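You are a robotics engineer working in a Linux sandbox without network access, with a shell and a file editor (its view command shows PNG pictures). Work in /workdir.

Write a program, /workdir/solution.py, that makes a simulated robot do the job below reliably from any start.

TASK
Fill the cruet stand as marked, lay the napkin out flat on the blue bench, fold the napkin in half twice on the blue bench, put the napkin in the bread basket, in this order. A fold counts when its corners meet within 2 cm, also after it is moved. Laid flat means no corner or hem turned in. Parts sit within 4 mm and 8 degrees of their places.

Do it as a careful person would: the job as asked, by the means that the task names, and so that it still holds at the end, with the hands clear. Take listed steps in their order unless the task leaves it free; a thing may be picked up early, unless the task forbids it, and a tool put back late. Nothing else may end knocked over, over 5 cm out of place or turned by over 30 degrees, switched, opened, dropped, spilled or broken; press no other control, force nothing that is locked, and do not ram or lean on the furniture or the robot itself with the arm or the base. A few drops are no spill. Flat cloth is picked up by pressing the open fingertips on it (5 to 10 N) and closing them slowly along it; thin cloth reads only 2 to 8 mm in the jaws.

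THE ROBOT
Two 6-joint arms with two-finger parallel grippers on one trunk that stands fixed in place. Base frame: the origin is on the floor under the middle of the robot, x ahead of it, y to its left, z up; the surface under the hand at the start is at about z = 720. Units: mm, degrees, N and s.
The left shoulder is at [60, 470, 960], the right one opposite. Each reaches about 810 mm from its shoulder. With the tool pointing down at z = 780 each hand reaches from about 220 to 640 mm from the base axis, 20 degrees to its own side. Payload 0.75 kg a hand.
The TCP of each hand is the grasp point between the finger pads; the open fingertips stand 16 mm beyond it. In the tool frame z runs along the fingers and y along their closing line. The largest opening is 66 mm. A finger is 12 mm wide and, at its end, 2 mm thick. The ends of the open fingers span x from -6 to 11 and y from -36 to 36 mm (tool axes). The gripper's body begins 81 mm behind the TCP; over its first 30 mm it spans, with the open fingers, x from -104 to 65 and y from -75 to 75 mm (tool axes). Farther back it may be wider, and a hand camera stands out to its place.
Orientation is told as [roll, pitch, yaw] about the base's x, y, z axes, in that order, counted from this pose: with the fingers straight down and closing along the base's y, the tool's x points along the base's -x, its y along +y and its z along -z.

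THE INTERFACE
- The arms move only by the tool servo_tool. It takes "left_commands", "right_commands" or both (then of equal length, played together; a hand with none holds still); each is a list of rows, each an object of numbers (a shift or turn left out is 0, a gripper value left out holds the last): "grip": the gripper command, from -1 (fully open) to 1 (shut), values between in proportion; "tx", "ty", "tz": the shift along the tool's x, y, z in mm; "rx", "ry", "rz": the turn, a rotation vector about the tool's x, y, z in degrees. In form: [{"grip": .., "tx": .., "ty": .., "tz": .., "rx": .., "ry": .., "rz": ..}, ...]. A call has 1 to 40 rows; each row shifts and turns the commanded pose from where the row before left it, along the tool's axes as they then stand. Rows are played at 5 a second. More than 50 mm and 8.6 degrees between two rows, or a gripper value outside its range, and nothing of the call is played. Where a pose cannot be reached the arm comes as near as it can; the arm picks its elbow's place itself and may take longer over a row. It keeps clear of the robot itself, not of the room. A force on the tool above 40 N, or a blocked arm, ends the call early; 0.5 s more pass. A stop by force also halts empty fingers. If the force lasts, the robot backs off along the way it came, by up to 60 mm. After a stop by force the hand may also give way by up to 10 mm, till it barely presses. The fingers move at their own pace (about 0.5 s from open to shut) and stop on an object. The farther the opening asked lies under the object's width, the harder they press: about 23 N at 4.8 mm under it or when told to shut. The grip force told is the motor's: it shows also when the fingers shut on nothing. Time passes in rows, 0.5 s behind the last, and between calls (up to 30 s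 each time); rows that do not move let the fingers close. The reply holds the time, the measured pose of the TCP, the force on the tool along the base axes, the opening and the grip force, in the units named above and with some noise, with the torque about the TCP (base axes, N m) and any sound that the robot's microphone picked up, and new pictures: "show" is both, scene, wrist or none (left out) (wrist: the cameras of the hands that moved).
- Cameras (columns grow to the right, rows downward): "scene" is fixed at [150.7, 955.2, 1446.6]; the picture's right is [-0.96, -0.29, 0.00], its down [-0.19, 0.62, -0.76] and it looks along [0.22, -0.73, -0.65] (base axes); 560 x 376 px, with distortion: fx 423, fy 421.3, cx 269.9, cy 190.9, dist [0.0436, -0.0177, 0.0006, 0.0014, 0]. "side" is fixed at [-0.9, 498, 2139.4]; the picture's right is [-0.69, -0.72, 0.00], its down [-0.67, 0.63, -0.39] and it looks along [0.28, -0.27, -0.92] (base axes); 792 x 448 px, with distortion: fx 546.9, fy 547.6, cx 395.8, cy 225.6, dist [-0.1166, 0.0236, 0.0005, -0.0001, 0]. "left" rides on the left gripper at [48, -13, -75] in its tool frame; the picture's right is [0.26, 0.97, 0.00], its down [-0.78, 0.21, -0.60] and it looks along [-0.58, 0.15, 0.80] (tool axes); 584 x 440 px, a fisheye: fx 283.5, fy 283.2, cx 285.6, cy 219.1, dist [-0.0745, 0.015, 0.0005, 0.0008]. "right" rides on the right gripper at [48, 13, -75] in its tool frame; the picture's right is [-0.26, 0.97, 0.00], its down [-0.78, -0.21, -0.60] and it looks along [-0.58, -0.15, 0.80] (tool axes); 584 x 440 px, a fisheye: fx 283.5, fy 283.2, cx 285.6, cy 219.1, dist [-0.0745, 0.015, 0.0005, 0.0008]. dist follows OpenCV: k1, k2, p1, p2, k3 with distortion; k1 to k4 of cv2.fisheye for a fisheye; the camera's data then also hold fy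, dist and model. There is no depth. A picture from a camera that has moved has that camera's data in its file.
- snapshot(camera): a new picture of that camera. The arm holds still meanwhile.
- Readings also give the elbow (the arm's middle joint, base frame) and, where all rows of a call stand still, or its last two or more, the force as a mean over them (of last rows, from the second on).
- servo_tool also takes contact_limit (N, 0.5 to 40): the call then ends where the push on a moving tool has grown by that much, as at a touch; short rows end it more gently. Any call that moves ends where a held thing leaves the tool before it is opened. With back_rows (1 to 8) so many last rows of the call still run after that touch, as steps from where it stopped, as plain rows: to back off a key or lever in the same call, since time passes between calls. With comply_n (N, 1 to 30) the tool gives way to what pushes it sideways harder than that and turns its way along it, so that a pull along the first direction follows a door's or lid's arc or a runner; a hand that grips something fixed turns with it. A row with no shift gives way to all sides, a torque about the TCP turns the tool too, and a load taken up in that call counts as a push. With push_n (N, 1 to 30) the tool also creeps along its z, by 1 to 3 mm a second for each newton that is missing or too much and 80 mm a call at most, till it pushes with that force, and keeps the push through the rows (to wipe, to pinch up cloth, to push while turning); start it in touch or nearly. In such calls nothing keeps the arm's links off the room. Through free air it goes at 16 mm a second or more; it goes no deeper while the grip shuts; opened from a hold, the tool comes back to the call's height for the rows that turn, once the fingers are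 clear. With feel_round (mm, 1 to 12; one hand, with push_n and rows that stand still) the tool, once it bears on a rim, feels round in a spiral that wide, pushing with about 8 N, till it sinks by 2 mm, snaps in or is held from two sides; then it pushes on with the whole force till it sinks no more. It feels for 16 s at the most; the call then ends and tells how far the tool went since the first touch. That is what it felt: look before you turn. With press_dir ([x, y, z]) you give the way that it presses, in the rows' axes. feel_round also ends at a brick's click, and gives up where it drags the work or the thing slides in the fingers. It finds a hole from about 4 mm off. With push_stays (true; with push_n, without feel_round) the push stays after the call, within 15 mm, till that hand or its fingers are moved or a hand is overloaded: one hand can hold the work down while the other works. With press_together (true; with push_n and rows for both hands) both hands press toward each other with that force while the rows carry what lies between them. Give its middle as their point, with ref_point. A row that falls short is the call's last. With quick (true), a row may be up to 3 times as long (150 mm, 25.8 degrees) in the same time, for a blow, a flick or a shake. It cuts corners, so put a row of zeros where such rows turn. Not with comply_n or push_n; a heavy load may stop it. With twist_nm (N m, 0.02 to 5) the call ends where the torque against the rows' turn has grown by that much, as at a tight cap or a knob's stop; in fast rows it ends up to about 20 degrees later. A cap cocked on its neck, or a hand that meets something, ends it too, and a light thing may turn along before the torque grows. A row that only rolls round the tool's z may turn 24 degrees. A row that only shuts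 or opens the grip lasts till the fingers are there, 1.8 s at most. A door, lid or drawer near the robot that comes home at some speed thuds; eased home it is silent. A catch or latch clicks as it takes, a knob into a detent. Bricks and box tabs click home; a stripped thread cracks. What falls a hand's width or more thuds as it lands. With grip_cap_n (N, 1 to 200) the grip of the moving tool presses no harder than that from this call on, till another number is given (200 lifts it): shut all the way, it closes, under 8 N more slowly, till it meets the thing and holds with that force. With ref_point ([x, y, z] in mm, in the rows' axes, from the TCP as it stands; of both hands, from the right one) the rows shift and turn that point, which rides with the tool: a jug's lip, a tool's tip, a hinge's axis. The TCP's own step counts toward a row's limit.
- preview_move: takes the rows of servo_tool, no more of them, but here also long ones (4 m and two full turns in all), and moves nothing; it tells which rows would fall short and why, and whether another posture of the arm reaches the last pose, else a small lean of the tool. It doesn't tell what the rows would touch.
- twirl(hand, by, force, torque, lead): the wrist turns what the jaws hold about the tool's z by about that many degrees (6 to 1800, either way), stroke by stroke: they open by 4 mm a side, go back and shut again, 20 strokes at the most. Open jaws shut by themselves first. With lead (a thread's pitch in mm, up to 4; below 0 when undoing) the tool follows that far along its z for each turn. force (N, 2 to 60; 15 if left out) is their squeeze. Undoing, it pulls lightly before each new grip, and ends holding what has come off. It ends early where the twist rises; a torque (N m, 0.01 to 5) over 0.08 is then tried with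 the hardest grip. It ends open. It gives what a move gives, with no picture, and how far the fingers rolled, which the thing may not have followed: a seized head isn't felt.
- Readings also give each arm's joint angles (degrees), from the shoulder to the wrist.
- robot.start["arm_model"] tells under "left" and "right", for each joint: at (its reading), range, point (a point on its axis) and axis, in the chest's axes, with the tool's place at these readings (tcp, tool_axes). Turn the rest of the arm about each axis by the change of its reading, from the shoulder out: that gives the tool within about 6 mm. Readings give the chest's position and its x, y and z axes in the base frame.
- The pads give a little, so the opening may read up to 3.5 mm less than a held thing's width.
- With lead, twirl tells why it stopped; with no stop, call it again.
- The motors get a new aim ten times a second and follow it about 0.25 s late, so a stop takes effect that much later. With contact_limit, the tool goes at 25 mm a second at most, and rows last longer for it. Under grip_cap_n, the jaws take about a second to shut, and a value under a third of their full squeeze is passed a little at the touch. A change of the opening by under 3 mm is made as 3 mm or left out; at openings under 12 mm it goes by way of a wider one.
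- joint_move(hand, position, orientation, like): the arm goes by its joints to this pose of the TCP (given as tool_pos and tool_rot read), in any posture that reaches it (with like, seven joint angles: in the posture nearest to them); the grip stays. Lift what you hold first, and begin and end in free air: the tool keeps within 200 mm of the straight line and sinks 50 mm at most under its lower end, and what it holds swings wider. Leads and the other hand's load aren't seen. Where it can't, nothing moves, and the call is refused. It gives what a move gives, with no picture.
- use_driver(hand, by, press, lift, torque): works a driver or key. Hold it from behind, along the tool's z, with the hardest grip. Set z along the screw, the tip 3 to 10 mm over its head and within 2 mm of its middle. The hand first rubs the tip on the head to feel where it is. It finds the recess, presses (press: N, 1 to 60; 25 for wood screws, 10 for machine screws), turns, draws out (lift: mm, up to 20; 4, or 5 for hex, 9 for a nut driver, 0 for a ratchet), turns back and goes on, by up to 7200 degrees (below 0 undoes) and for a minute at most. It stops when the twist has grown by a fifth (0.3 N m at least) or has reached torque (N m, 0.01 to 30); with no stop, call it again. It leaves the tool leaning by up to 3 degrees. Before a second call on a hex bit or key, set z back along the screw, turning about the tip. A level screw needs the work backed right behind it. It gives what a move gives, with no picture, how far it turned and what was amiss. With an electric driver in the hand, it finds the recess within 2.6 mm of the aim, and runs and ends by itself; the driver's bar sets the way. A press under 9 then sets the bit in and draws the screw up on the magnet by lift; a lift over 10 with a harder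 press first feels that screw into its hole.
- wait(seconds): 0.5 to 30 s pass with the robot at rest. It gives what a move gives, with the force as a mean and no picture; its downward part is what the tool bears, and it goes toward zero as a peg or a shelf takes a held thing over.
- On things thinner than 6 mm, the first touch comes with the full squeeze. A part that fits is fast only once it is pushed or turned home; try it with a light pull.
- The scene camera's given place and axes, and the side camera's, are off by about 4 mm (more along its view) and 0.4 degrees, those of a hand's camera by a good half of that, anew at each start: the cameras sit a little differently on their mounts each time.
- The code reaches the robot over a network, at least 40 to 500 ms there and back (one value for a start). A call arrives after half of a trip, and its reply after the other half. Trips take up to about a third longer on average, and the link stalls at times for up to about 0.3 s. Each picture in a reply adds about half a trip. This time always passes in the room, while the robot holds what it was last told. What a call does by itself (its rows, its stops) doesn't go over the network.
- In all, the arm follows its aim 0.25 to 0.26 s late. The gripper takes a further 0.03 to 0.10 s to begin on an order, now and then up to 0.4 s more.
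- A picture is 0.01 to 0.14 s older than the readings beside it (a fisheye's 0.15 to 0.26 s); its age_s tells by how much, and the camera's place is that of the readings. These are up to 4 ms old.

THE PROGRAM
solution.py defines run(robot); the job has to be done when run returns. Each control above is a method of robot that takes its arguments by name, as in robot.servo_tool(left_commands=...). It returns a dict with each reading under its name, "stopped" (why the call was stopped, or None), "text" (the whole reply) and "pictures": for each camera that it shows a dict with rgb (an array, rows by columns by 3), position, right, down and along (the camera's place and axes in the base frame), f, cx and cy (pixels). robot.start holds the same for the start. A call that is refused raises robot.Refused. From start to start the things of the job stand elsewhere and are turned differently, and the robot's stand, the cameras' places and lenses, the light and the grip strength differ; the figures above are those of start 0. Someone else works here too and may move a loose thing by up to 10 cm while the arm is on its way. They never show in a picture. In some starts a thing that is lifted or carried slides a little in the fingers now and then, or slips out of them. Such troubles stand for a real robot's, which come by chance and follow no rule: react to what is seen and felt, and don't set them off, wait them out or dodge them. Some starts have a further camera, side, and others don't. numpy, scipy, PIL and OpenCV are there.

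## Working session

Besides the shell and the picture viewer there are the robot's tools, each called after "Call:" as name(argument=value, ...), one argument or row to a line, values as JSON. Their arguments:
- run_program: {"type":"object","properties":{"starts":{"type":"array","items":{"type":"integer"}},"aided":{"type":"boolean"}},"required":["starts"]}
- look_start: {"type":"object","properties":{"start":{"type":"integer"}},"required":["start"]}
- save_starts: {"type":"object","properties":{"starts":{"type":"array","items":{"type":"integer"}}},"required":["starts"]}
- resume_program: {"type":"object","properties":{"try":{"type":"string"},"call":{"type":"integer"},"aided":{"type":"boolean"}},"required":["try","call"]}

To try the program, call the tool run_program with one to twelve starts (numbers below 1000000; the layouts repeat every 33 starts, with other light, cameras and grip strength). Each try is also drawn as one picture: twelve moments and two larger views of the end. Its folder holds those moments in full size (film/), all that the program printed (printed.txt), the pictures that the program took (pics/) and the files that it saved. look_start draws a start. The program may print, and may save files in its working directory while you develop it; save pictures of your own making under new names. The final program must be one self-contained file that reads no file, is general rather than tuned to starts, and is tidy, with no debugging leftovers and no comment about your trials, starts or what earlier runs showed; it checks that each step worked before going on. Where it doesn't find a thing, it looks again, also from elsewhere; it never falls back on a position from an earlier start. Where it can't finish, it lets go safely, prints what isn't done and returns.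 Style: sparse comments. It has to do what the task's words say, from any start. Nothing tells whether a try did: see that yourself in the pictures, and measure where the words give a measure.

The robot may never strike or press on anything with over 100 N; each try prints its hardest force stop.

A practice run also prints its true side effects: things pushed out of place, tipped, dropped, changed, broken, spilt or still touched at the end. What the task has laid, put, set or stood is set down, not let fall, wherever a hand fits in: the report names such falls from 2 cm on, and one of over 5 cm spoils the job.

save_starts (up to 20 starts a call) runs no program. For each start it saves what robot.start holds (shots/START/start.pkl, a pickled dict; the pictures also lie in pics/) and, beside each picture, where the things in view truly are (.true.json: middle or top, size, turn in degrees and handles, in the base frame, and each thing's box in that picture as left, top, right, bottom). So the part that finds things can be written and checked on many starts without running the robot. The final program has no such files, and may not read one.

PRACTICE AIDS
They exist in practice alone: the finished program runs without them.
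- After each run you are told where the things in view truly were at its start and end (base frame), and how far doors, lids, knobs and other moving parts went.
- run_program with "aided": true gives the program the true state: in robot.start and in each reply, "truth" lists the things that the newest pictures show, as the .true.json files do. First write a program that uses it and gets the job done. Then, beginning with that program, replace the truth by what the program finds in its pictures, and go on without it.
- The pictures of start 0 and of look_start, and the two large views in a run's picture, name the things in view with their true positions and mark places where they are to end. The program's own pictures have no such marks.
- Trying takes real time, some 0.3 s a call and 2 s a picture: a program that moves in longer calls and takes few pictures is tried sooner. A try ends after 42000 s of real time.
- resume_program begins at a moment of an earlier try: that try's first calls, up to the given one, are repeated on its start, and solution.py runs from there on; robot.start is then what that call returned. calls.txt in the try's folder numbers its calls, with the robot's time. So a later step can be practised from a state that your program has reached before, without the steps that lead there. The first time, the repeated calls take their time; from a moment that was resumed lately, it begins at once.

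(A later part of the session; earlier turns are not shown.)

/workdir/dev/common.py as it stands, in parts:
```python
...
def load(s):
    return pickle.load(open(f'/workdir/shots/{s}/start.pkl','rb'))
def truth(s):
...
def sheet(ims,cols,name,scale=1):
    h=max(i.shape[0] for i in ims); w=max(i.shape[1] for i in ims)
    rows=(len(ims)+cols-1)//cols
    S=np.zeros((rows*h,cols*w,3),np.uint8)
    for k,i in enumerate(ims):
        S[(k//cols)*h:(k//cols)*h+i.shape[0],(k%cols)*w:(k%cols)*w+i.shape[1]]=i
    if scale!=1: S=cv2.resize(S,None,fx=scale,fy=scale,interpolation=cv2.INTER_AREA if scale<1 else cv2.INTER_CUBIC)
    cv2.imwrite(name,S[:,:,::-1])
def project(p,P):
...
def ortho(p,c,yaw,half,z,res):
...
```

View /workdir/dev/o.png

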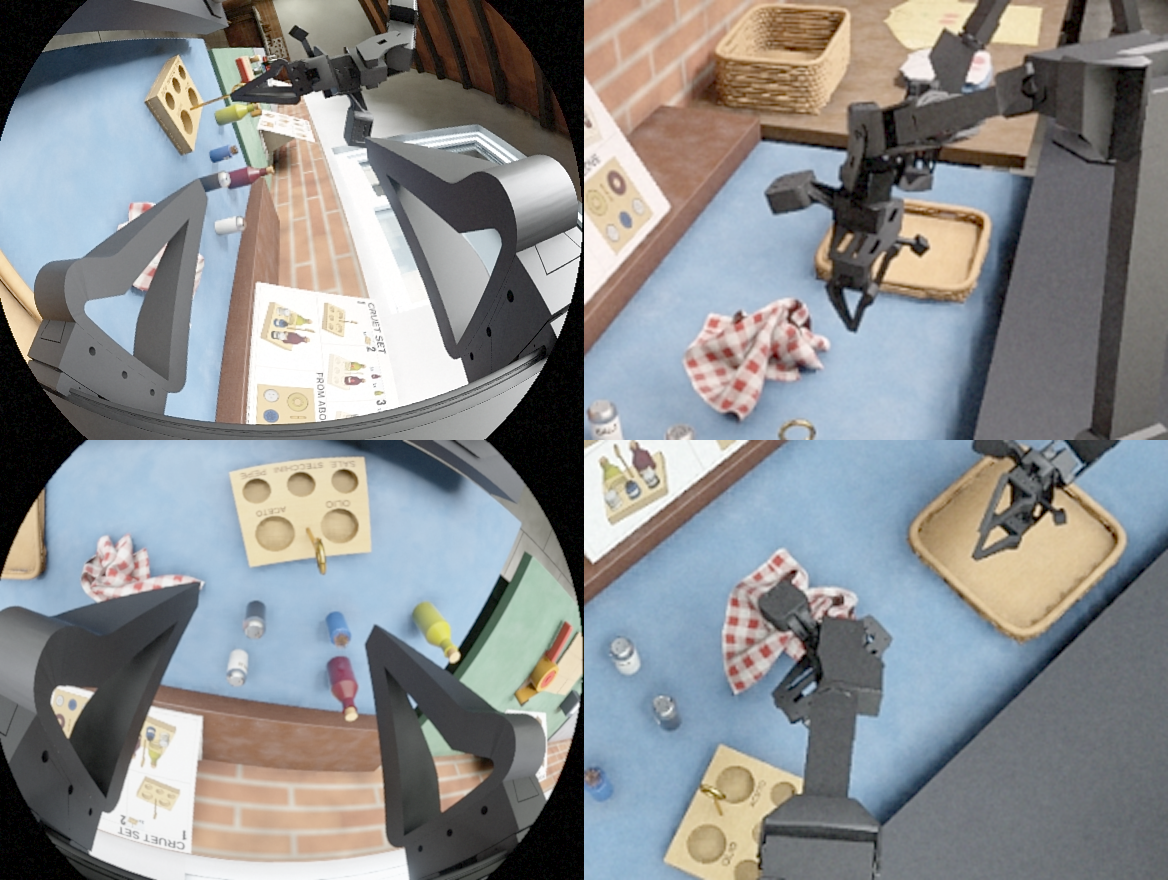

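```bash
cd /workdir
cat > dev/kin.py <<'E'
import numpy as np
from scipy.spatial.transform import Rotation as Rot
R0=np.diag([-1.,1,-1])
def rot(rpy): return Rot.from_euler('xyz',rpy,degrees=True).as_matrix()@R0
def rpy(R): return Rot.from_matrix(R@R0).as_euler('xyz',degrees=True)
def rv(v): return Rot.from_rotvec(np.radians(v)).as_matrix()
def logr(R): return np.degrees(Rot.from_matrix(R).as_rotvec())
J=[0,1,3,4,5,6]
class Kin:
    def __init__(s,start,hand):
        m=start['arm_model'][hand]; c=np.array(start['chest position'])
        s.q0=np.array(m['at'])[J]; s.pt=np.array(m['point'])[J]+c; s.ax=np.array(m['axis'])[J]
        s.ax/=np.linalg.norm(s.ax,axis=1)[:,None]
        s.rng=np.array(m['range'])[J]; s.p0=np.array(m['tcp'])+c
        s.Rt=Rot.from_matrix(np.array(m['tool_axes']).T).as_matrix()
    def fk(s,q,full=False):
        R=np.eye(3); t=np.zeros(3); P=[];A=[]
        for i in range(6):
            P.append(R@s.pt[i]+t); A.append(R@s.ax[i])
            Q=rv(s.ax[i]*(q[i]-s.q0[i]))
            t=t+R@(s.pt[i]-Q@s.pt[i]); R=R@Q
        if full: return R@s.p0+t,R@s.Rt,np.array(P),np.array(A)
        return R@s.p0+t,R@s.Rt
    def ik(s,p,R,q):
        q=np.array(q,float)
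        for it in range(60):
            p1,R1,P,A=s.fk(q,True)
            e=np.r_[p-p1,np.radians(logr(R@R1.T))*200]
            if np.linalg.norm(e)<.05: break
            Jm=np.vstack([np.cross(A,p1-P).T,A.T*200])
            d=np.degrees(np.linalg.solve(Jm.T@Jm+np.eye(6)*30,Jm.T@e))
            d*=min(1,20/np.abs(d).max())
            q=np.clip(q+d,s.rng[:,0],s.rng[:,1])
        return q,np.linalg.norm(e)
E
cat > dev/a4.py <<'E'
from common import *
from kin import *
for s in [0,1,5]:
  st=load(s)
  for h in ['left','right']:
    k=Kin(st,h)
    p,R,P,A=k.fk(np.zeros(6),True)
    print(s,h,np.round(p,1),np.round(R,3).tolist(),np.round(P,1).tolist(),np.round(A,3).tolist())
    pic=st['pictures'][h]; Rt=rot(st[h+'_tool_rot'])
    print(np.round(Rt.T@(pic['position']-st[h+'_tool_pos']),1),np.round(np.array([pic['right'],pic['down'],pic['along']])@Rt,3).tolist())
m=0
for s in range(33):
    c=np.array(truth(s)['napkin']['own_corners'])
    print(np.round([np.linalg.norm(c[i]-c[(i+1)%4]) for i in range(4)]),end=' ')
E
cd dev; python3 a4.py
cat > ../solution.py <<'E'
import sys; sys.path.insert(0,'/workdir/dev')
import numpy as np, pickle
from kin import *
def run(robot):
    st=robot.start; T={t['name']+('_top' if 'top' in t else ''):t for t in st['truth']}
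    stand=np.array(T['cruet stand']['centre'],float); stand[2]=750
    rng=np.random.default_rng(1); log=[]
    for h,sg in [('left',1),('right',-1)]:
        k=Kin(st,h); o='right' if h=='left' else 'left'
        robot.joint_move(hand=o,position=[380,-sg*560,1100],orientation=[0,0,0])
        cam=np.array([48,-13*sg,-75.]); along=np.array([-.58,.15*sg,.8]); down=np.array([-.78,.21*sg,-.6])
        n=0
        while n<26:
            p=np.array([rng.uniform(280,620),rng.uniform(0,550) if h=='left' else rng.uniform(-100,250),rng.uniform(900,1030)])
            if p[1]<150: p[2]-=60
            sh=np.array([60,470*sg]); d=p[:2]-sh; d/=np.linalg.norm(d)
            R=rv(np.array([d[1],-d[0],0])*rng.uniform(-10,45))@rv(np.r_[rng.normal(size=2)*10,0])@rot([0,0,np.degrees(np.arctan2(d[1],d[0]))+rng.uniform(-140,140)])
            c=p+R@cam; v=stand-c; v/=np.linalg.norm(v)
            if v@R@along<.72 or v@R@down>-.1 or v@R@down<-.45: continue
            az=np.degrees(np.arctan2(d[1],d[0]))
            q,e=k.ik(p,R,[-sg*az,10,90,0,70,0])
            if e>1 or abs(q[3])>90 or q[2]<15: continue
            try: r=robot.joint_move(hand=h,position=p.tolist(),orientation=rpy(R).tolist(),like=[q[0],q[1],0,q[2],q[3],q[4],q[5]])
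            except robot.Refused as ex: print('refused',ex); continue
            r=robot.wait(seconds=.5)
            pic=robot.snapshot(camera=h)['pictures'][h]
            log.append(dict(h=h,r=r,pic=pic,cmd=(p,R))); n+=1
    pickle.dump(dict(start=st,log=log,T=T),open('log.pkl','wb'))
E
```

```text
0 left [ 119.4  470.  1759.8] [[1.0, 0.001, -0.001], [-0.001, 1.0, 0.0], [0.001, -0.0, 1.0]] [[60.0, 470.0, 912.1], [60.0, 470.0, 960.1], [119.5, 469.9, 1260.1], [119.5, 470.0, 1460.1], [119.4, 470.0, 1560.1], [119.5, 470.0, 1664.8]] [[0.0, 0.0, -1.0], [0.0, 1.0, 0.0], [0.0, 1.0, 0.0], [0.0, 0.0, -1.0], [-0.0, 1.0, -0.0], [0.0, -0.0, -1.0]]
[ 47.5 -12.8 -74.9] [[0.255, 0.967, -0.002], [-0.777, 0.204, -0.596], [-0.575, 0.154, 0.803]]
0 right [ 119.3 -470.  1759.8] [[1.0, -0.001, -0.001], [0.001, 1.0, -0.0], [0.001, 0.0, 1.0]] [[60.0, -470.0, 912.0], [60.0, -470.0, 960.1], [119.5, -470.1, 1260.1], [119.5, -470.0, 1460.1], [119.5, -470.0, 1560.1], [119.4, -470.0, 1664.8]] [[0.0, 0.0, 1.0], [0.0, 1.0, 0.0], [0.0, 1.0, -0.0], [-0.0, -0.0, 1.0], [0.0, 1.0, 0.0], [-0.0, -0.0, 1.0]]
[ 46.9  12.6 -74.9] [[-0.257, 0.967, -0.001], [-0.776, -0.207, -0.596], [-0.576, -0.152, 0.803]]
1 left [ 119.6  470.1 1759.7] [[1.0, 0.001, -0.001], [-0.001, 1.0, -0.0], [0.001, 0.0, 1.0]] [[60.1, 470.1, 911.9], [60.1, 470.1, 960.0], [119.7, 470.1, 1259.9], [119.7, 470.1, 1460.0], [119.6, 470.1, 1560.0], [119.7, 470.1, 1664.7]] [[0.0, 0.0, -1.0], [-0.0, 1.0, 0.0], [-0.0, 1.0, -0.0], [-0.0, 0.0, -1.0], [-0.0, 1.0, -0.0], [-0.0, 0.0, -1.0]]
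[ 48.  -12.3 -75.1] [[0.256, 0.967, -0.0], [-0.776, 0.205, -0.596], [-0.576, 0.153, 0.803]]
1 right [ 119.5 -469.9 1759.8] [[1.0, -0.001, -0.001], [0.001, 1.0, -0.0], [0.001, 0.0, 1.0]] [[60.1, -469.9, 912.0], [60.1, -469.9, 960.0], [119.7, -469.9, 1260.0], [119.6, -469.9, 1460.0], [119.6, -469.9, 1559.9], [119.5, -469.9, 1664.8]] [[0.0, 0.0, 1.0], [0.0, 1.0, 0.0], [0.0, 1.0, -0.0], [-0.0, -0.0, 1.0], [-0.0, 1.0, 0.0], [-0.0, -0.0, 1.0]]
[ 47.9  13.3 -75.3] [[-0.256, 0.967, 0.0], [-0.776, -0.205, -0.597], [-0.577, -0.153, 0.802]]
5 left [ 119.3  470.2 1759.7] [[1.0, 0.001, -0.001], [-0.001, 1.0, -0.0], [0.001, 0.0, 1.0]] [[60.0, 470.2, 912.0], [60.0, 470.2, 960.0], [119.5, 470.2, 1260.0], [119.5, 470.2, 1459.9], [119.5, 470.1, 1560.0], [119.5, 470.2, 1664.8]] [[0.0, 0.0, -1.0], [-0.0, 1.0, 0.0], [-0.0, 1.0, 0.0], [0.0, 0.0, -1.0], [-0.0, 1.0, 0.0], [0.0, 0.0, -1.0]]
[ 47.6 -12.8 -75.4] [[0.257, 0.966, 0.0], [-0.776, 0.206, -0.596], [-0.576, 0.153, 0.803]]
5 right [ 119.3 -469.8 1759.7] [[1.0, -0.001, -0.001], [0.001, 1.0, 0.0], [0.001, -0.0, 1.0]] [[60.0, -469.8, 911.9], [60.0, -469.8, 960.0], [119.5, -469.8, 1260.0], [119.5, -469.8, 1460.0], [119.5, -469.8, 1559.9], [119.4, -469.8, 1664.7]] [[0.0, 0.0, 1.0], [0.0, 1.0, 0.0], [0.0, 1.0, -0.0], [-0.0, -0.0, 1.0], [0.0, 1.0, -0.0], [0.0, 0.0, 1.0]]
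[ 46.9  12.1 -75.4] [[-0.255, 0.967, 0.0], [-0.776, -0.204, -0.597], [-0.577, -0.152, 0.802]]
[125. 120. 209. 117.] [137. 192.  65. 116.] [126. 173.  60. 116.] [103. 216. 192. 125.] [134. 172.  62. 107.] [105. 168.  68. 126.] [119. 144. 126. 117.] [136. 188.  61. 120.] [132. 173.  82.  99.] [114. 189. 121. 135.] [133. 187.  94.  99.] [133. 147.  99. 117.] [110. 167. 113. 133.] [113. 120. 115. 122.] [112.  77. 265. 136.] [126. 159.  94. 134.] [138. 121. 153.  99.] [116. 150.  86. 122.] [130.  60. 233. 133.] [128. 168. 101. 116.] [133. 130. 111. 129.] [120. 149. 109. 106.] [130.  96. 245.  99.] [132. 111. 134. 117.] [118.  81. 195. 152.] [137. 131. 116. 128.] [127. 165. 107. 124.] [119. 186. 125. 106.] [137.  93. 160. 127.] [136. 179.  67. 107.] [130. 189. 102. 130.] [107. 107. 154. 141.] [112.  82. 168. 118.] 
```

Call:
run_program(
  starts=[0,3,7,12],
  aided=true,
)

```text
start 0: the program ran to its end; ended at 179 s after 158 calls; force stops 1, the hardest at 69 N; side effects: none; picture: runs/004_start0/film.png
truly, at the start (base frame, mm): cruet stand middle [320.0, 361.0, 798.0], turned -67.0 degrees; oil flask middle [430.0, 620.0, 783.0], turned -153.0 degrees; vinegar flask middle [584.0, 507.0, 783.0], turned 114.0 degrees; salt shaker middle [603.0, 321.0, 752.0], turned -137.0 degrees; pepper shaker middle [499.0, 333.0, 752.0], turned 139.0 degrees; toothpick pot middle [489.0, 464.0, 753.0], turned 77.0 degrees; napkin middle [479.0, 103.0, 743.0], its own corners [[418.0, 142.0, 724.0], [473.0, 30.0, 730.0], [584.0, 75.0, 725.0], [467.0, 248.0, 722.0]], 25% lying open; blue bench top [440.0, 110.0, 720.0], turned -90.0 degrees; bread basket top [355.0, -210.0, 726.0], turned -90.0 degrees; bread basket middle [355.0, -210.0, 735.0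], turned -90.0 degrees
truly, at the end (base frame, mm): cruet stand middle [320.0, 361.0, 798.0], turned -67.0 degrees; oil flask middle [430.0, 620.0, 783.0], turned -153.0 degrees; vinegar flask middle [584.0, 507.0, 783.0], turned 114.0 degrees; salt shaker middle [603.0, 321.0, 752.0], turned -137.0 degrees; pepper shaker middle [499.0, 333.0, 752.0], turned 139.0 degrees; toothpick pot middle [489.0, 464.0, 753.0], turned 77.0 degrees; napkin middle [445.0, 90.0, 735.0], its own corners [[393.0, 135.0, 721.0], [451.0, 25.0, 721.0], [569.0, 87.0, 722.0], [449.0, 223.0, 721.0]], 26% lying open; blue bench top [440.0, 110.0, 720.0], turned -90.0 degrees; bread basket top [355.0, -210.0, 726.0], turned -90.0 degrees; bread basket middle [355.0, -210.0, 735.0], turned -90.0 degrees; leaflet middle [827.0, 56.0, 903.0], turned -90.0 degrees

start 3: the program ran to its end; ended at 236 s after 158 calls; force stops 1, the hardest at 51 N; side effects: none; picture: runs/004_start3/film.png
truly, at the start (base frame, mm): cruet stand middle [340.0, 410.0, 798.0], turned -90.0 degrees; oil flask middle [554.0, 319.0, 783.0], turned 97.0 degrees; vinegar flask middle [636.0, 497.0, 783.0], turned 106.0 degrees; salt shaker middle [333.0, 539.0, 752.0], turned 123.0 degrees; pepper shaker middle [520.0, 398.0, 752.0], turned -166.0 degrees; toothpick pot middle [446.0, 280.0, 753.0], turned 131.0 degrees; napkin middle [428.0, 91.0, 740.0], its own corners [[367.0, 78.0, 724.0], [413.0, -14.0, 723.0], [553.0, 151.0, 721.0], [368.0, 203.0, 721.0]], 24% lying open; blue bench top [490.0, 110.0, 720.0], turned -90.0 degrees; bread basket top [405.0, -210.0, 726.0], turned -90.0 degrees; bread basket middle [405.0, -210.0, 735.0], turned -90.0 degrees
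truly, at the end (base frame, mm): cruet stand middle [340.0, 410.0, 798.0], turned -90.0 degrees; oil flask middle [554.0, 319.0, 783.0], turned 97.0 degrees; vinegar flask middle [636.0, 497.0, 783.0], turned 106.0 degrees; salt shaker middle [333.0, 539.0, 752.0], turned 123.0 degrees; pepper shaker middle [520.0, 398.0, 752.0], turned -166.0 degrees; toothpick pot middle [446.0, 280.0, 753.0], turned 131.0 degrees; napkin middle [409.0, 83.0, 735.0], its own corners [[360.0, 76.0, 721.0], [413.0, -20.0, 723.0], [540.0, 152.0, 721.0], [355.0, 200.0, 721.0]], 26% lying open; blue bench top [490.0, 110.0, 720.0], turned -90.0 degrees; bread basket top [405.0, -210.0, 726.0], turned -90.0 degrees; bread basket middle [405.0, -210.0, 735.0], turned -90.0 degrees

start 7: the program ran to its end; ended at 199 s after 158 calls; force stops 0; side effects: none; picture: runs/004_start7/film.png
truly, at the start (base frame, mm): cruet stand middle [279.0, 280.0, 798.0], turned -78.0 degrees; oil flask middle [461.0, 335.0, 783.0], turned 7.0 degrees; vinegar flask middle [563.0, 305.0, 783.0], turned -68.0 degrees; salt shaker middle [650.0, 92.0, 752.0], turned -96.0 degrees; pepper shaker middle [431.0, 243.0, 752.0], turned 104.0 degrees; toothpick pot middle [571.0, 111.0, 753.0], turned -142.0 degrees; napkin middle [363.0, -3.0, 740.0], its own corners [[295.0, -1.0, 721.0], [373.0, -113.0, 723.0], [374.0, 73.0, 747.0], [333.0, 113.0, 725.0]], 23% lying open; blue bench top [440.0, -40.0, 720.0], turned -90.0 degrees; bread basket top [355.0, -360.0, 726.0], turned -90.0 degrees; bread basket middle [355.0, -360.0, 735.0], turned -90.0 degrees
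truly, at the end (base frame, mm): cruet stand middle [279.0, 280.0, 798.0], turned -78.0 degrees; oil flask middle [461.0, 335.0, 783.0], turned 7.0 degrees; vinegar flask middle [563.0, 305.0, 783.0], turned -68.0 degrees; salt shaker middle [650.0, 92.0, 752.0], turned -96.0 degrees; pepper shaker middle [431.0, 243.0, 752.0], turned 104.0 degrees; toothpick pot middle [571.0, 111.0, 753.0], turned -142.0 degrees; napkin middle [363.0, -3.0, 740.0], its own corners [[295.0, -1.0, 721.0], [373.0, -113.0, 723.0], [374.0, 73.0, 747.0], [333.0, 113.0, 725.0]], 23% lying open; blue bench top [440.0, -40.0, 720.0], turned -90.0 degrees; bread basket top [355.0, -360.0, 726.0], turned -90.0 degrees; bread basket middle [355.0, -360.0, 735.0], turned -90.0 degrees

start 12: the program ran to its end; ended at 206 s after 158 calls; force stops 0; side effects: none; picture: runs/004_start12/film.png
truly, at the start (base frame, mm): cruet stand middle [308.0, 309.0, 798.0], turned -75.0 degrees; oil flask middle [249.0, 477.0, 783.0], turned 97.0 degrees; vinegar flask middle [602.0, 421.0, 783.0], turned -34.0 degrees; salt shaker middle [604.0, 222.0, 752.0], turned -107.0 degrees; pepper shaker middle [479.0, 263.0, 752.0], turned 72.0 degrees; toothpick pot middle [319.0, 517.0, 753.0], turned -2.0 degrees; napkin middle [434.0, 63.0, 739.0], its own corners [[379.0, 53.0, 721.0], [442.0, -37.0, 723.0], [475.0, 126.0, 740.0], [381.0, 186.0, 721.0]], 25% lying open; blue bench top [440.0, 60.0, 720.0], turned -90.0 degrees; bread basket top [355.0, -260.0, 726.0], turned -90.0 degrees; bread basket middle [355.0, -260.0, 735.0], turned -90.0 degrees
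truly, at the end (base frame, mm): cruet stand middle [308.0, 309.0, 798.0], turned -75.0 degrees; oil flask middle [249.0, 477.0, 783.0], turned 97.0 degrees; vinegar flask middle [602.0, 421.0, 783.0], turned -34.0 degrees; salt shaker middle [604.0, 222.0, 752.0], turned -107.0 degrees; pepper shaker middle [479.0, 263.0, 752.0], turned 72.0 degrees; toothpick pot middle [319.0, 517.0, 753.0], turned -2.0 degrees; napkin middle [434.0, 63.0, 739.0], its own corners [[379.0, 53.0, 721.0], [442.0, -37.0, 723.0], [475.0, 126.0, 740.0], [381.0, 186.0, 721.0]], 25% lying open; blue bench top [440.0, 60.0, 720.0], turned -90.0 degrees; bread basket top [355.0, -260.0, 726.0], turned -90.0 degrees
```

```bash
cd /workdir/dev; cat > a5.py <<'E'
from common import *
from kin import *
for s in [0,3]:
    D=pickle.load(open(f'/workdir/runs/004_start{s}/log.pkl','rb'))
    cl=open(f'/workdir/runs/004_start{s}/calls.txt').read().split('\n')
    print([c for c in cl if len(c.split())>4][:5])
    for i,l in enumerate(D['log']):
        h=l['h']; e=np.array(l['r'][h+'_tool_pos'])-l['cmd'][0]
        if np.linalg.norm(e)>25: print(s,i,h,np.round(l['cmd'][0]),np.round(rpy(l['cmd'][1])),np.round(e),'prev',np.round(D['log'][i-1]['cmd'][0]),np.round(rpy(D['log'][i-1]['cmd'][1])),l['r'][h+'_tool_pos'],l['r'][h+'_tool_rot'])
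D=pickle.load(open(f'/workdir/runs/004_start12/log.pkl','rb'))
sheet([l['pic']['rgb'] for l in D['log'][0:6]+D['log'][26:32]],4,'o.png',.75)
E
python3 a5.py
```

```text
[]
0 28 right [315. 107. 956.] [-41.  12. 154.] [  1.  -2. -32.] prev [340. 122. 855.] [ 13. -17.  42.] [316.1, 105.1, 924.6] [-38.0, 12.5, 154.8]
0 35 right [299.  62. 901.] [-53.  -4. 147.] [ -1.  -3. -25.] prev [346. 147. 856.] [ 17. -26.  30.] [298.2, 59.4, 875.5] [-50.5, -3.1, 146.6]
0 40 right [407.  19. 941.] [ -6. -42.  92.] [ -3.  -0. -29.] prev [440. 129. 920.] [-34. -27. 134.] [404.2, 18.3, 912.0] [-4.2, -39.2, 90.9]
0 44 right [326.  91. 963.] [-16. -23. 103.] [  84.   -1. -200.] prev [502. 102. 845.] [ -8. -42.  87.] [409.9, 89.7, 763.3] [-2.9, -23.8, 90.4]
0 49 right [349.  32. 956.] [-41. -20. 149.] [ -2.  -0. -26.] prev [291. 115. 899.] [-18.   5. 164.] [346.9, 31.8, 930.0] [-38.2, -20.0, 148.2]
0 51 right [408.  44. 955.] [-36.  -3. 162.] [ -4.  -2. -35.] prev [292. 123. 865.] [ -26.   24. -167.] [404.3, 42.0, 920.2] [-32.6, -3.8, 161.8]
[]
3 29 right [338.  73. 892.] [ -34.   20. -165.] [ -2.  -6. -30.] prev [410.  54. 882.] [-17. -45.  89.] [335.1, 66.2, 862.3] [-31.7, 18.0, -164.4]
3 31 right [315. 107. 956.] [-41.  12. 154.] [  1.  -2. -31.] prev [340. 122. 855.] [ 13. -17.  42.] [315.8, 105.3, 925.1] [-38.2, 12.4, 154.9]
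3 41 right [407.  19. 941.] [ -6. -42.  92.] [ -2.  -1. -29.] prev [440. 129. 920.] [-34. -27. 134.] [404.7, 17.9, 912.9] [-4.0, -39.4, 90.8]
3 45 right [326.  91. 963.] [-16. -23. 103.] [  47.    1. -173.] prev [502. 102. 845.] [ -8. -42.  87.] [373.1, 91.3, 790.3] [-4.7, -19.9, 94.6]
3 50 right [349.  32. 956.] [-41. -20. 149.] [ -2.  -1. -26.] prev [291. 115. 899.] [-18.   5. 164.] [346.8, 31.4, 929.7] [-37.8, -20.0, 148.2]
```

View /workdir/dev/o.png

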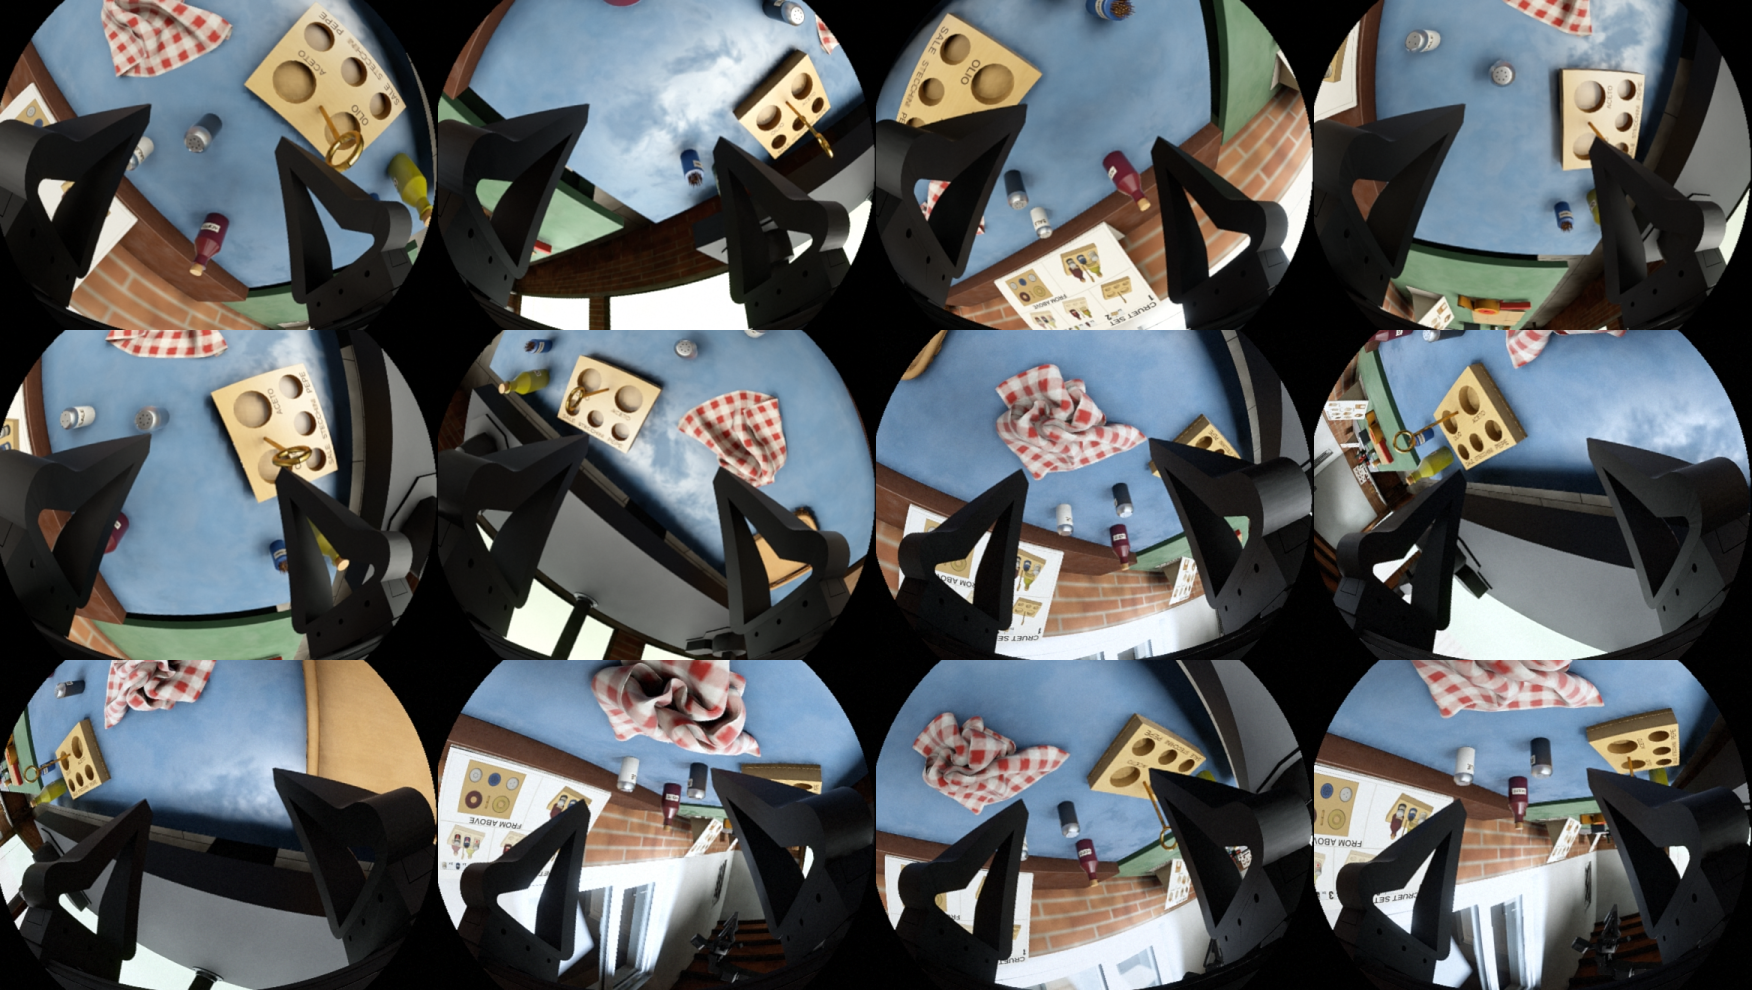

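```bash
cd /workdir
cd dev; cat > trk.py <<'E'
from common import *
from kin import *
from scipy import ndimage as ndi
from scipy.optimize import least_squares
def cam_pose(p): return np.array(p['position'],float),Rot.from_matrix(np.array([p['right'],p['down'],p['along']]).T).as_matrix()
def with_pose(p,c,R):
    q=dict(p); q['position']=c; q['right'],q['down'],q['along']=R.T; return q
G=dict(top=750.,bx=42.,by=30.,br=26.,sx=55.,sy=-32.,sr=18.,w=85.,h=70.)
def model(G):
    X=[];N=[];ID=[]
    for k,(x,y,r) in enumerate([(-G['bx'],G['by'],G['br']),(G['bx'],G['by'],G['br']),(-G['sx'],G['sy'],G['sr']),(0,G['sy'],G['sr']),(G['sx'],G['sy'],G['sr'])]):
        a=np.linspace(0,2*np.pi,32 if k<2 else 24,endpoint=False); d=np.c_[np.cos(a),np.sin(a)]
        X.append([x,y]+r*d); N.append(-d); ID+=[k]*len(a)
    t=np.linspace(-.92,.92,30)
    for s in (1,-1):
        X.append(np.c_[t*G['w'],np.full(30,s*G['h'])]); N.append(np.tile([0,s],(30,1)))
        X.append(np.c_[np.full(30,s*G['w']),t*G['h']]); N.append(np.tile([s,0],(30,1))); ID+=[5]*60
    X=np.vstack(X);N=np.vstack(N)
    return np.c_[X,np.full(len(X),G['top'])],np.c_[N,np.zeros(len(N))],np.array(ID)
def world(G,c,yaw):
    X,N,ID=model(G); R=rv([0,0,yaw]); return X@R.T+[c[0],c[1],0],N@R.T,ID
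def wood(rgb):
    f=rgb.astype(np.float32); return .7*f[...,0]+.7*f[...,1]-.6*f[...,2]
def search(F,dark,p,X,N,w):
    u=project(p,X); T=np.cross(N,[0,0,1.]); t=project(p,X+T*.5)-u
    n=np.c_[t[:,1],-t[:,0]]; n/=np.linalg.norm(n,axis=1)[:,None]
    n*=np.sign(np.sum(n*(project(p,X+N*.5)-u),1))[:,None]
    s=np.arange(-w-1,w+1.01,.5)
    S=(u[:,None]+n[:,None]*s[None,:,None]).astype(np.float32)
    v=cv2.remap(F,S[...,0],S[...,1],cv2.INTER_LINEAR)
    bad=cv2.remap(dark,S[...,0],S[...,1],cv2.INTER_NEAREST,borderValue=1)
    g=v[:,:-2]-v[:,2:]; s=s[1:-1]
    k=np.argmax((g*np.exp(-.5*(s/w)**2))[:,1:-1],1)+1; i=np.arange(len(k))
    a,b,c=g[i,k-1],g[i,k],g[i,k+1]
    d=s[k]+.5*np.clip(.5*(a-c)/np.minimum(a-2*b+c,-1e-6),-1,1)
    ok=(b>4)&~bad[i,k+1].astype(bool)
    return u+n*d[:,None],n,ok
def track(p,c,yaw,G):
    F=cv2.GaussianBlur(wood(p['rgb']),(0,0),.7)
    dark=cv2.dilate((cv2.GaussianBlur(p['rgb'],(0,0),1).max(2)<45).astype(np.uint8),np.ones((5,5)))
    X,N,ID=world(G,c,yaw); c0,R0_=cam_pose(p)
    best=None
    q=dict(p); q['rgb']=F
    O=ortho(q,c,yaw,170,G['top'],2.)
    for a in range(-10,11,2):
      for sc in (.92,1,1.08):
        g=(np.arange(100)-49.5)*2/sc; U,V=np.meshgrid(g,-g); ca,sa=np.cos(np.radians(a)),np.sin(np.radians(a)); U,V=ca*U+sa*V,-sa*U+ca*V
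        T=((abs(U)<85)&(abs(V)<70)).astype(np.float32)
        for x,y,r in [(-G['bx'],G['by'],G['br']),(G['bx'],G['by'],G['br']),(-G['sx'],G['sy'],G['sr']),(0,G['sy'],G['sr']),(G['sx'],G['sy'],G['sr'])]: T[np.hypot(U-x,V-y)<r]=.5
        M=cv2.matchTemplate(O,T,cv2.TM_CCOEFF_NORMED); _,m,_,l=cv2.minMaxLoc(M)
        if best is None or m>best[0]: best=(m,a,sc,(l[0]-35)*2,-(l[1]-35)*2)
    m,a,sc,dx,dy=best
    Xm=model(G)[0].copy(); Xm[:,:2]*=sc
    Xs=(Xm@rv([0,0,a]).T+[dx,dy,0])@rv([0,0,yaw]).T+[c[0],c[1],0]; us=project(p,Xs)
    P=lambda x: with_pose(p,c0+x[:3],rv(x[3:])@R0_)
    pri=np.array([8,8,8,4,4,4.])
    x=least_squares(lambda x:np.r_[(project(P(x),X)-us).ravel()*.03,x/pri],np.zeros(6)).x
    for w in (6,5,3,2,2):
        u,n,ok=search(F,dark,P(x),X,N,w)
        sol=least_squares(lambda x:np.r_[np.sum((project(P(x),X[ok])-u[ok])*n[ok],1),x/pri*.1],x,loss='cauchy',f_scale=w/6); x=sol.x
    r=sol.fun[:-6]
    return x,u,n,ok,r,np.linalg.inv(sol.jac.T@sol.jac)*.3**2
E
cat > a6.py <<'E'
from trk import *
from scipy.sparse import lil_matrix
import sys
runs=[0,3,7,12]; Ds={s:pickle.load(open(f'/workdir/runs/004_start{s}/log.pkl','rb')) for s in runs}
keys=['bx','by','br','sx','sy','sr']
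for rnd in range(3):
    obs=[]
    for s,D in Ds.items():
        t=D['T']['cruet stand']
        for i,l in enumerate(D['log']):
            if l['h']!='left' and rnd<2: continue
            x,u,n,ok,r,C=track(l['pic'],t['centre'],t['yaw'],G)
            good=(abs(r)<.7).sum()
            obs.append(dict(s=s,i=i,x=x,u=u,n=n,ok=ok,good=good,C=C))
    gd=[o for o in obs if o['good']>150]
    print(rnd,len(gd),len(obs),np.median([o['good'] for o in obs]))
    if rnd==2: break
    for it in range(3):
        A=np.zeros((6,6));b=np.zeros(6)
        for o in gd:
            D=Ds[o['s']]; t=D['T']['cruet stand']; p=D['log'][o['i']]['pic']; c0,Rc=cam_pose(p); ok=o['ok']
            def f(z):
                g=dict(G); g.update({k:G[k]+z[6+j] for j,k in enumerate(keys)})
                X=world(g,t['centre'],t['yaw'])[0]
                return np.sum((project(with_pose(p,c0+z[:3],rv(z[3:6])@Rc),X[ok])-o['u'][ok])*o['n'][ok],1)
            z=np.r_[o['x'],np.zeros(6)]; r=f(z); Jm=np.array([(f(z+e*.01)-r)/.01 for e in np.eye(12)]).T
            w=1/(1+(r/.5)**2); H=Jm.T@(Jm*w[:,None]); g=Jm.T@(w*r)
            K=H[6:,:6]@np.linalg.inv(H[:6,:6]); A+=H[6:,6:]-K@H[:6,6:]; b+=g[6:]-K@g[:6]
        d=-np.linalg.solve(A,b)
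        for j,k in enumerate(keys): G[k]+=d[j]
    print({k:round(v,2) for k,v in G.items()})
pickle.dump((G,obs),open('obs.pkl','wb'))
for s in runs:
    for h in ['left','right']:
        xs=np.array([o['x'] for o in gd if o['s']==s and Ds[s]['log'][o['i']]['h']==h])
        if len(xs): print(s,h,len(xs),np.round(xs.mean(0),1),np.round(xs.std(0),1))
ims=[]
for o in gd[:12]:
    D=Ds[o['s']]; t=D['T']['cruet stand']; p=D['log'][o['i']]['pic']; c0,Rc=cam_pose(p)
    im=ortho(with_pose(p,c0+o['x'][:3],rv(o['x'][3:])@Rc),t['centre'],t['yaw'],100,G['top'],.7)
    for X in model(G)[0]: im[int(142.5-X[1]/.7),int(142.5+X[0]/.7)]=(255,0,0)
    ims.append(im)
sheet(ims,4,'o.png')
E
time python3 a6.py
```

```text
0 14 104 122.5
{'top': 750.0, 'bx': np.float64(42.87), 'by': np.float64(28.03), 'br': np.float64(25.56), 'sx': np.float64(55.82), 'sy': np.float64(-35.73), 'sr': np.float64(17.45), 'w': 85.0, 'h': 70.0}
1 74 104 193.0
{'top': 750.0, 'bx': np.float64(42.9), 'by': np.float64(27.96), 'br': np.float64(25.61), 'sx': np.float64(55.9), 'sy': np.float64(-35.94), 'sr': np.float64(17.59), 'w': 85.0, 'h': 70.0}
2 140 208 193.5
0 left 19 [-6.3 -6.5  1.5  2.7 -4.6 -1.3] [2.4 3.1 4.1 1.5 0.8 0.9]
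0 right 16 [ 6.5 -4.7  3.4 -2.2  0.3  2. ] [1.5 1.4 1.1 0.6 0.8 0.8]
3 left 18 [-3.5 -1.1  6.2 -0.4 -2.2  5.5] [3.8 3.3 2.2 2.1 1.  0.6]
3 right 11 [-13.6  15.6   2.8  -3.4  -7.1   6.3] [2.8 2.5 1.9 0.4 0.6 1.7]
7 left 18 [-2.8  1.8  2.6 -1.7 -0.5  0.9] [1.3 1.2 1.5 0.3 0.4 0.3]
7 right 18 [-5.9  5.7  0.  -0.2 -0.1 -1.5] [1.9 3.  1.7 0.9 0.8 0.9]
12 left 19 [ 0.3  2.5  2.8  0.5  1.2 -0.9] [1.1 1.8 1.4 0.3 0.3 0.3]
12 right 21 [ 3.9 -5.9  3.5  0.4  2.3 -1.3] [3.5 2.3 1.6 0.4 0.3 0.4]
real	0m38.349s
user	0m38.317s
sys	0m0.415s
```

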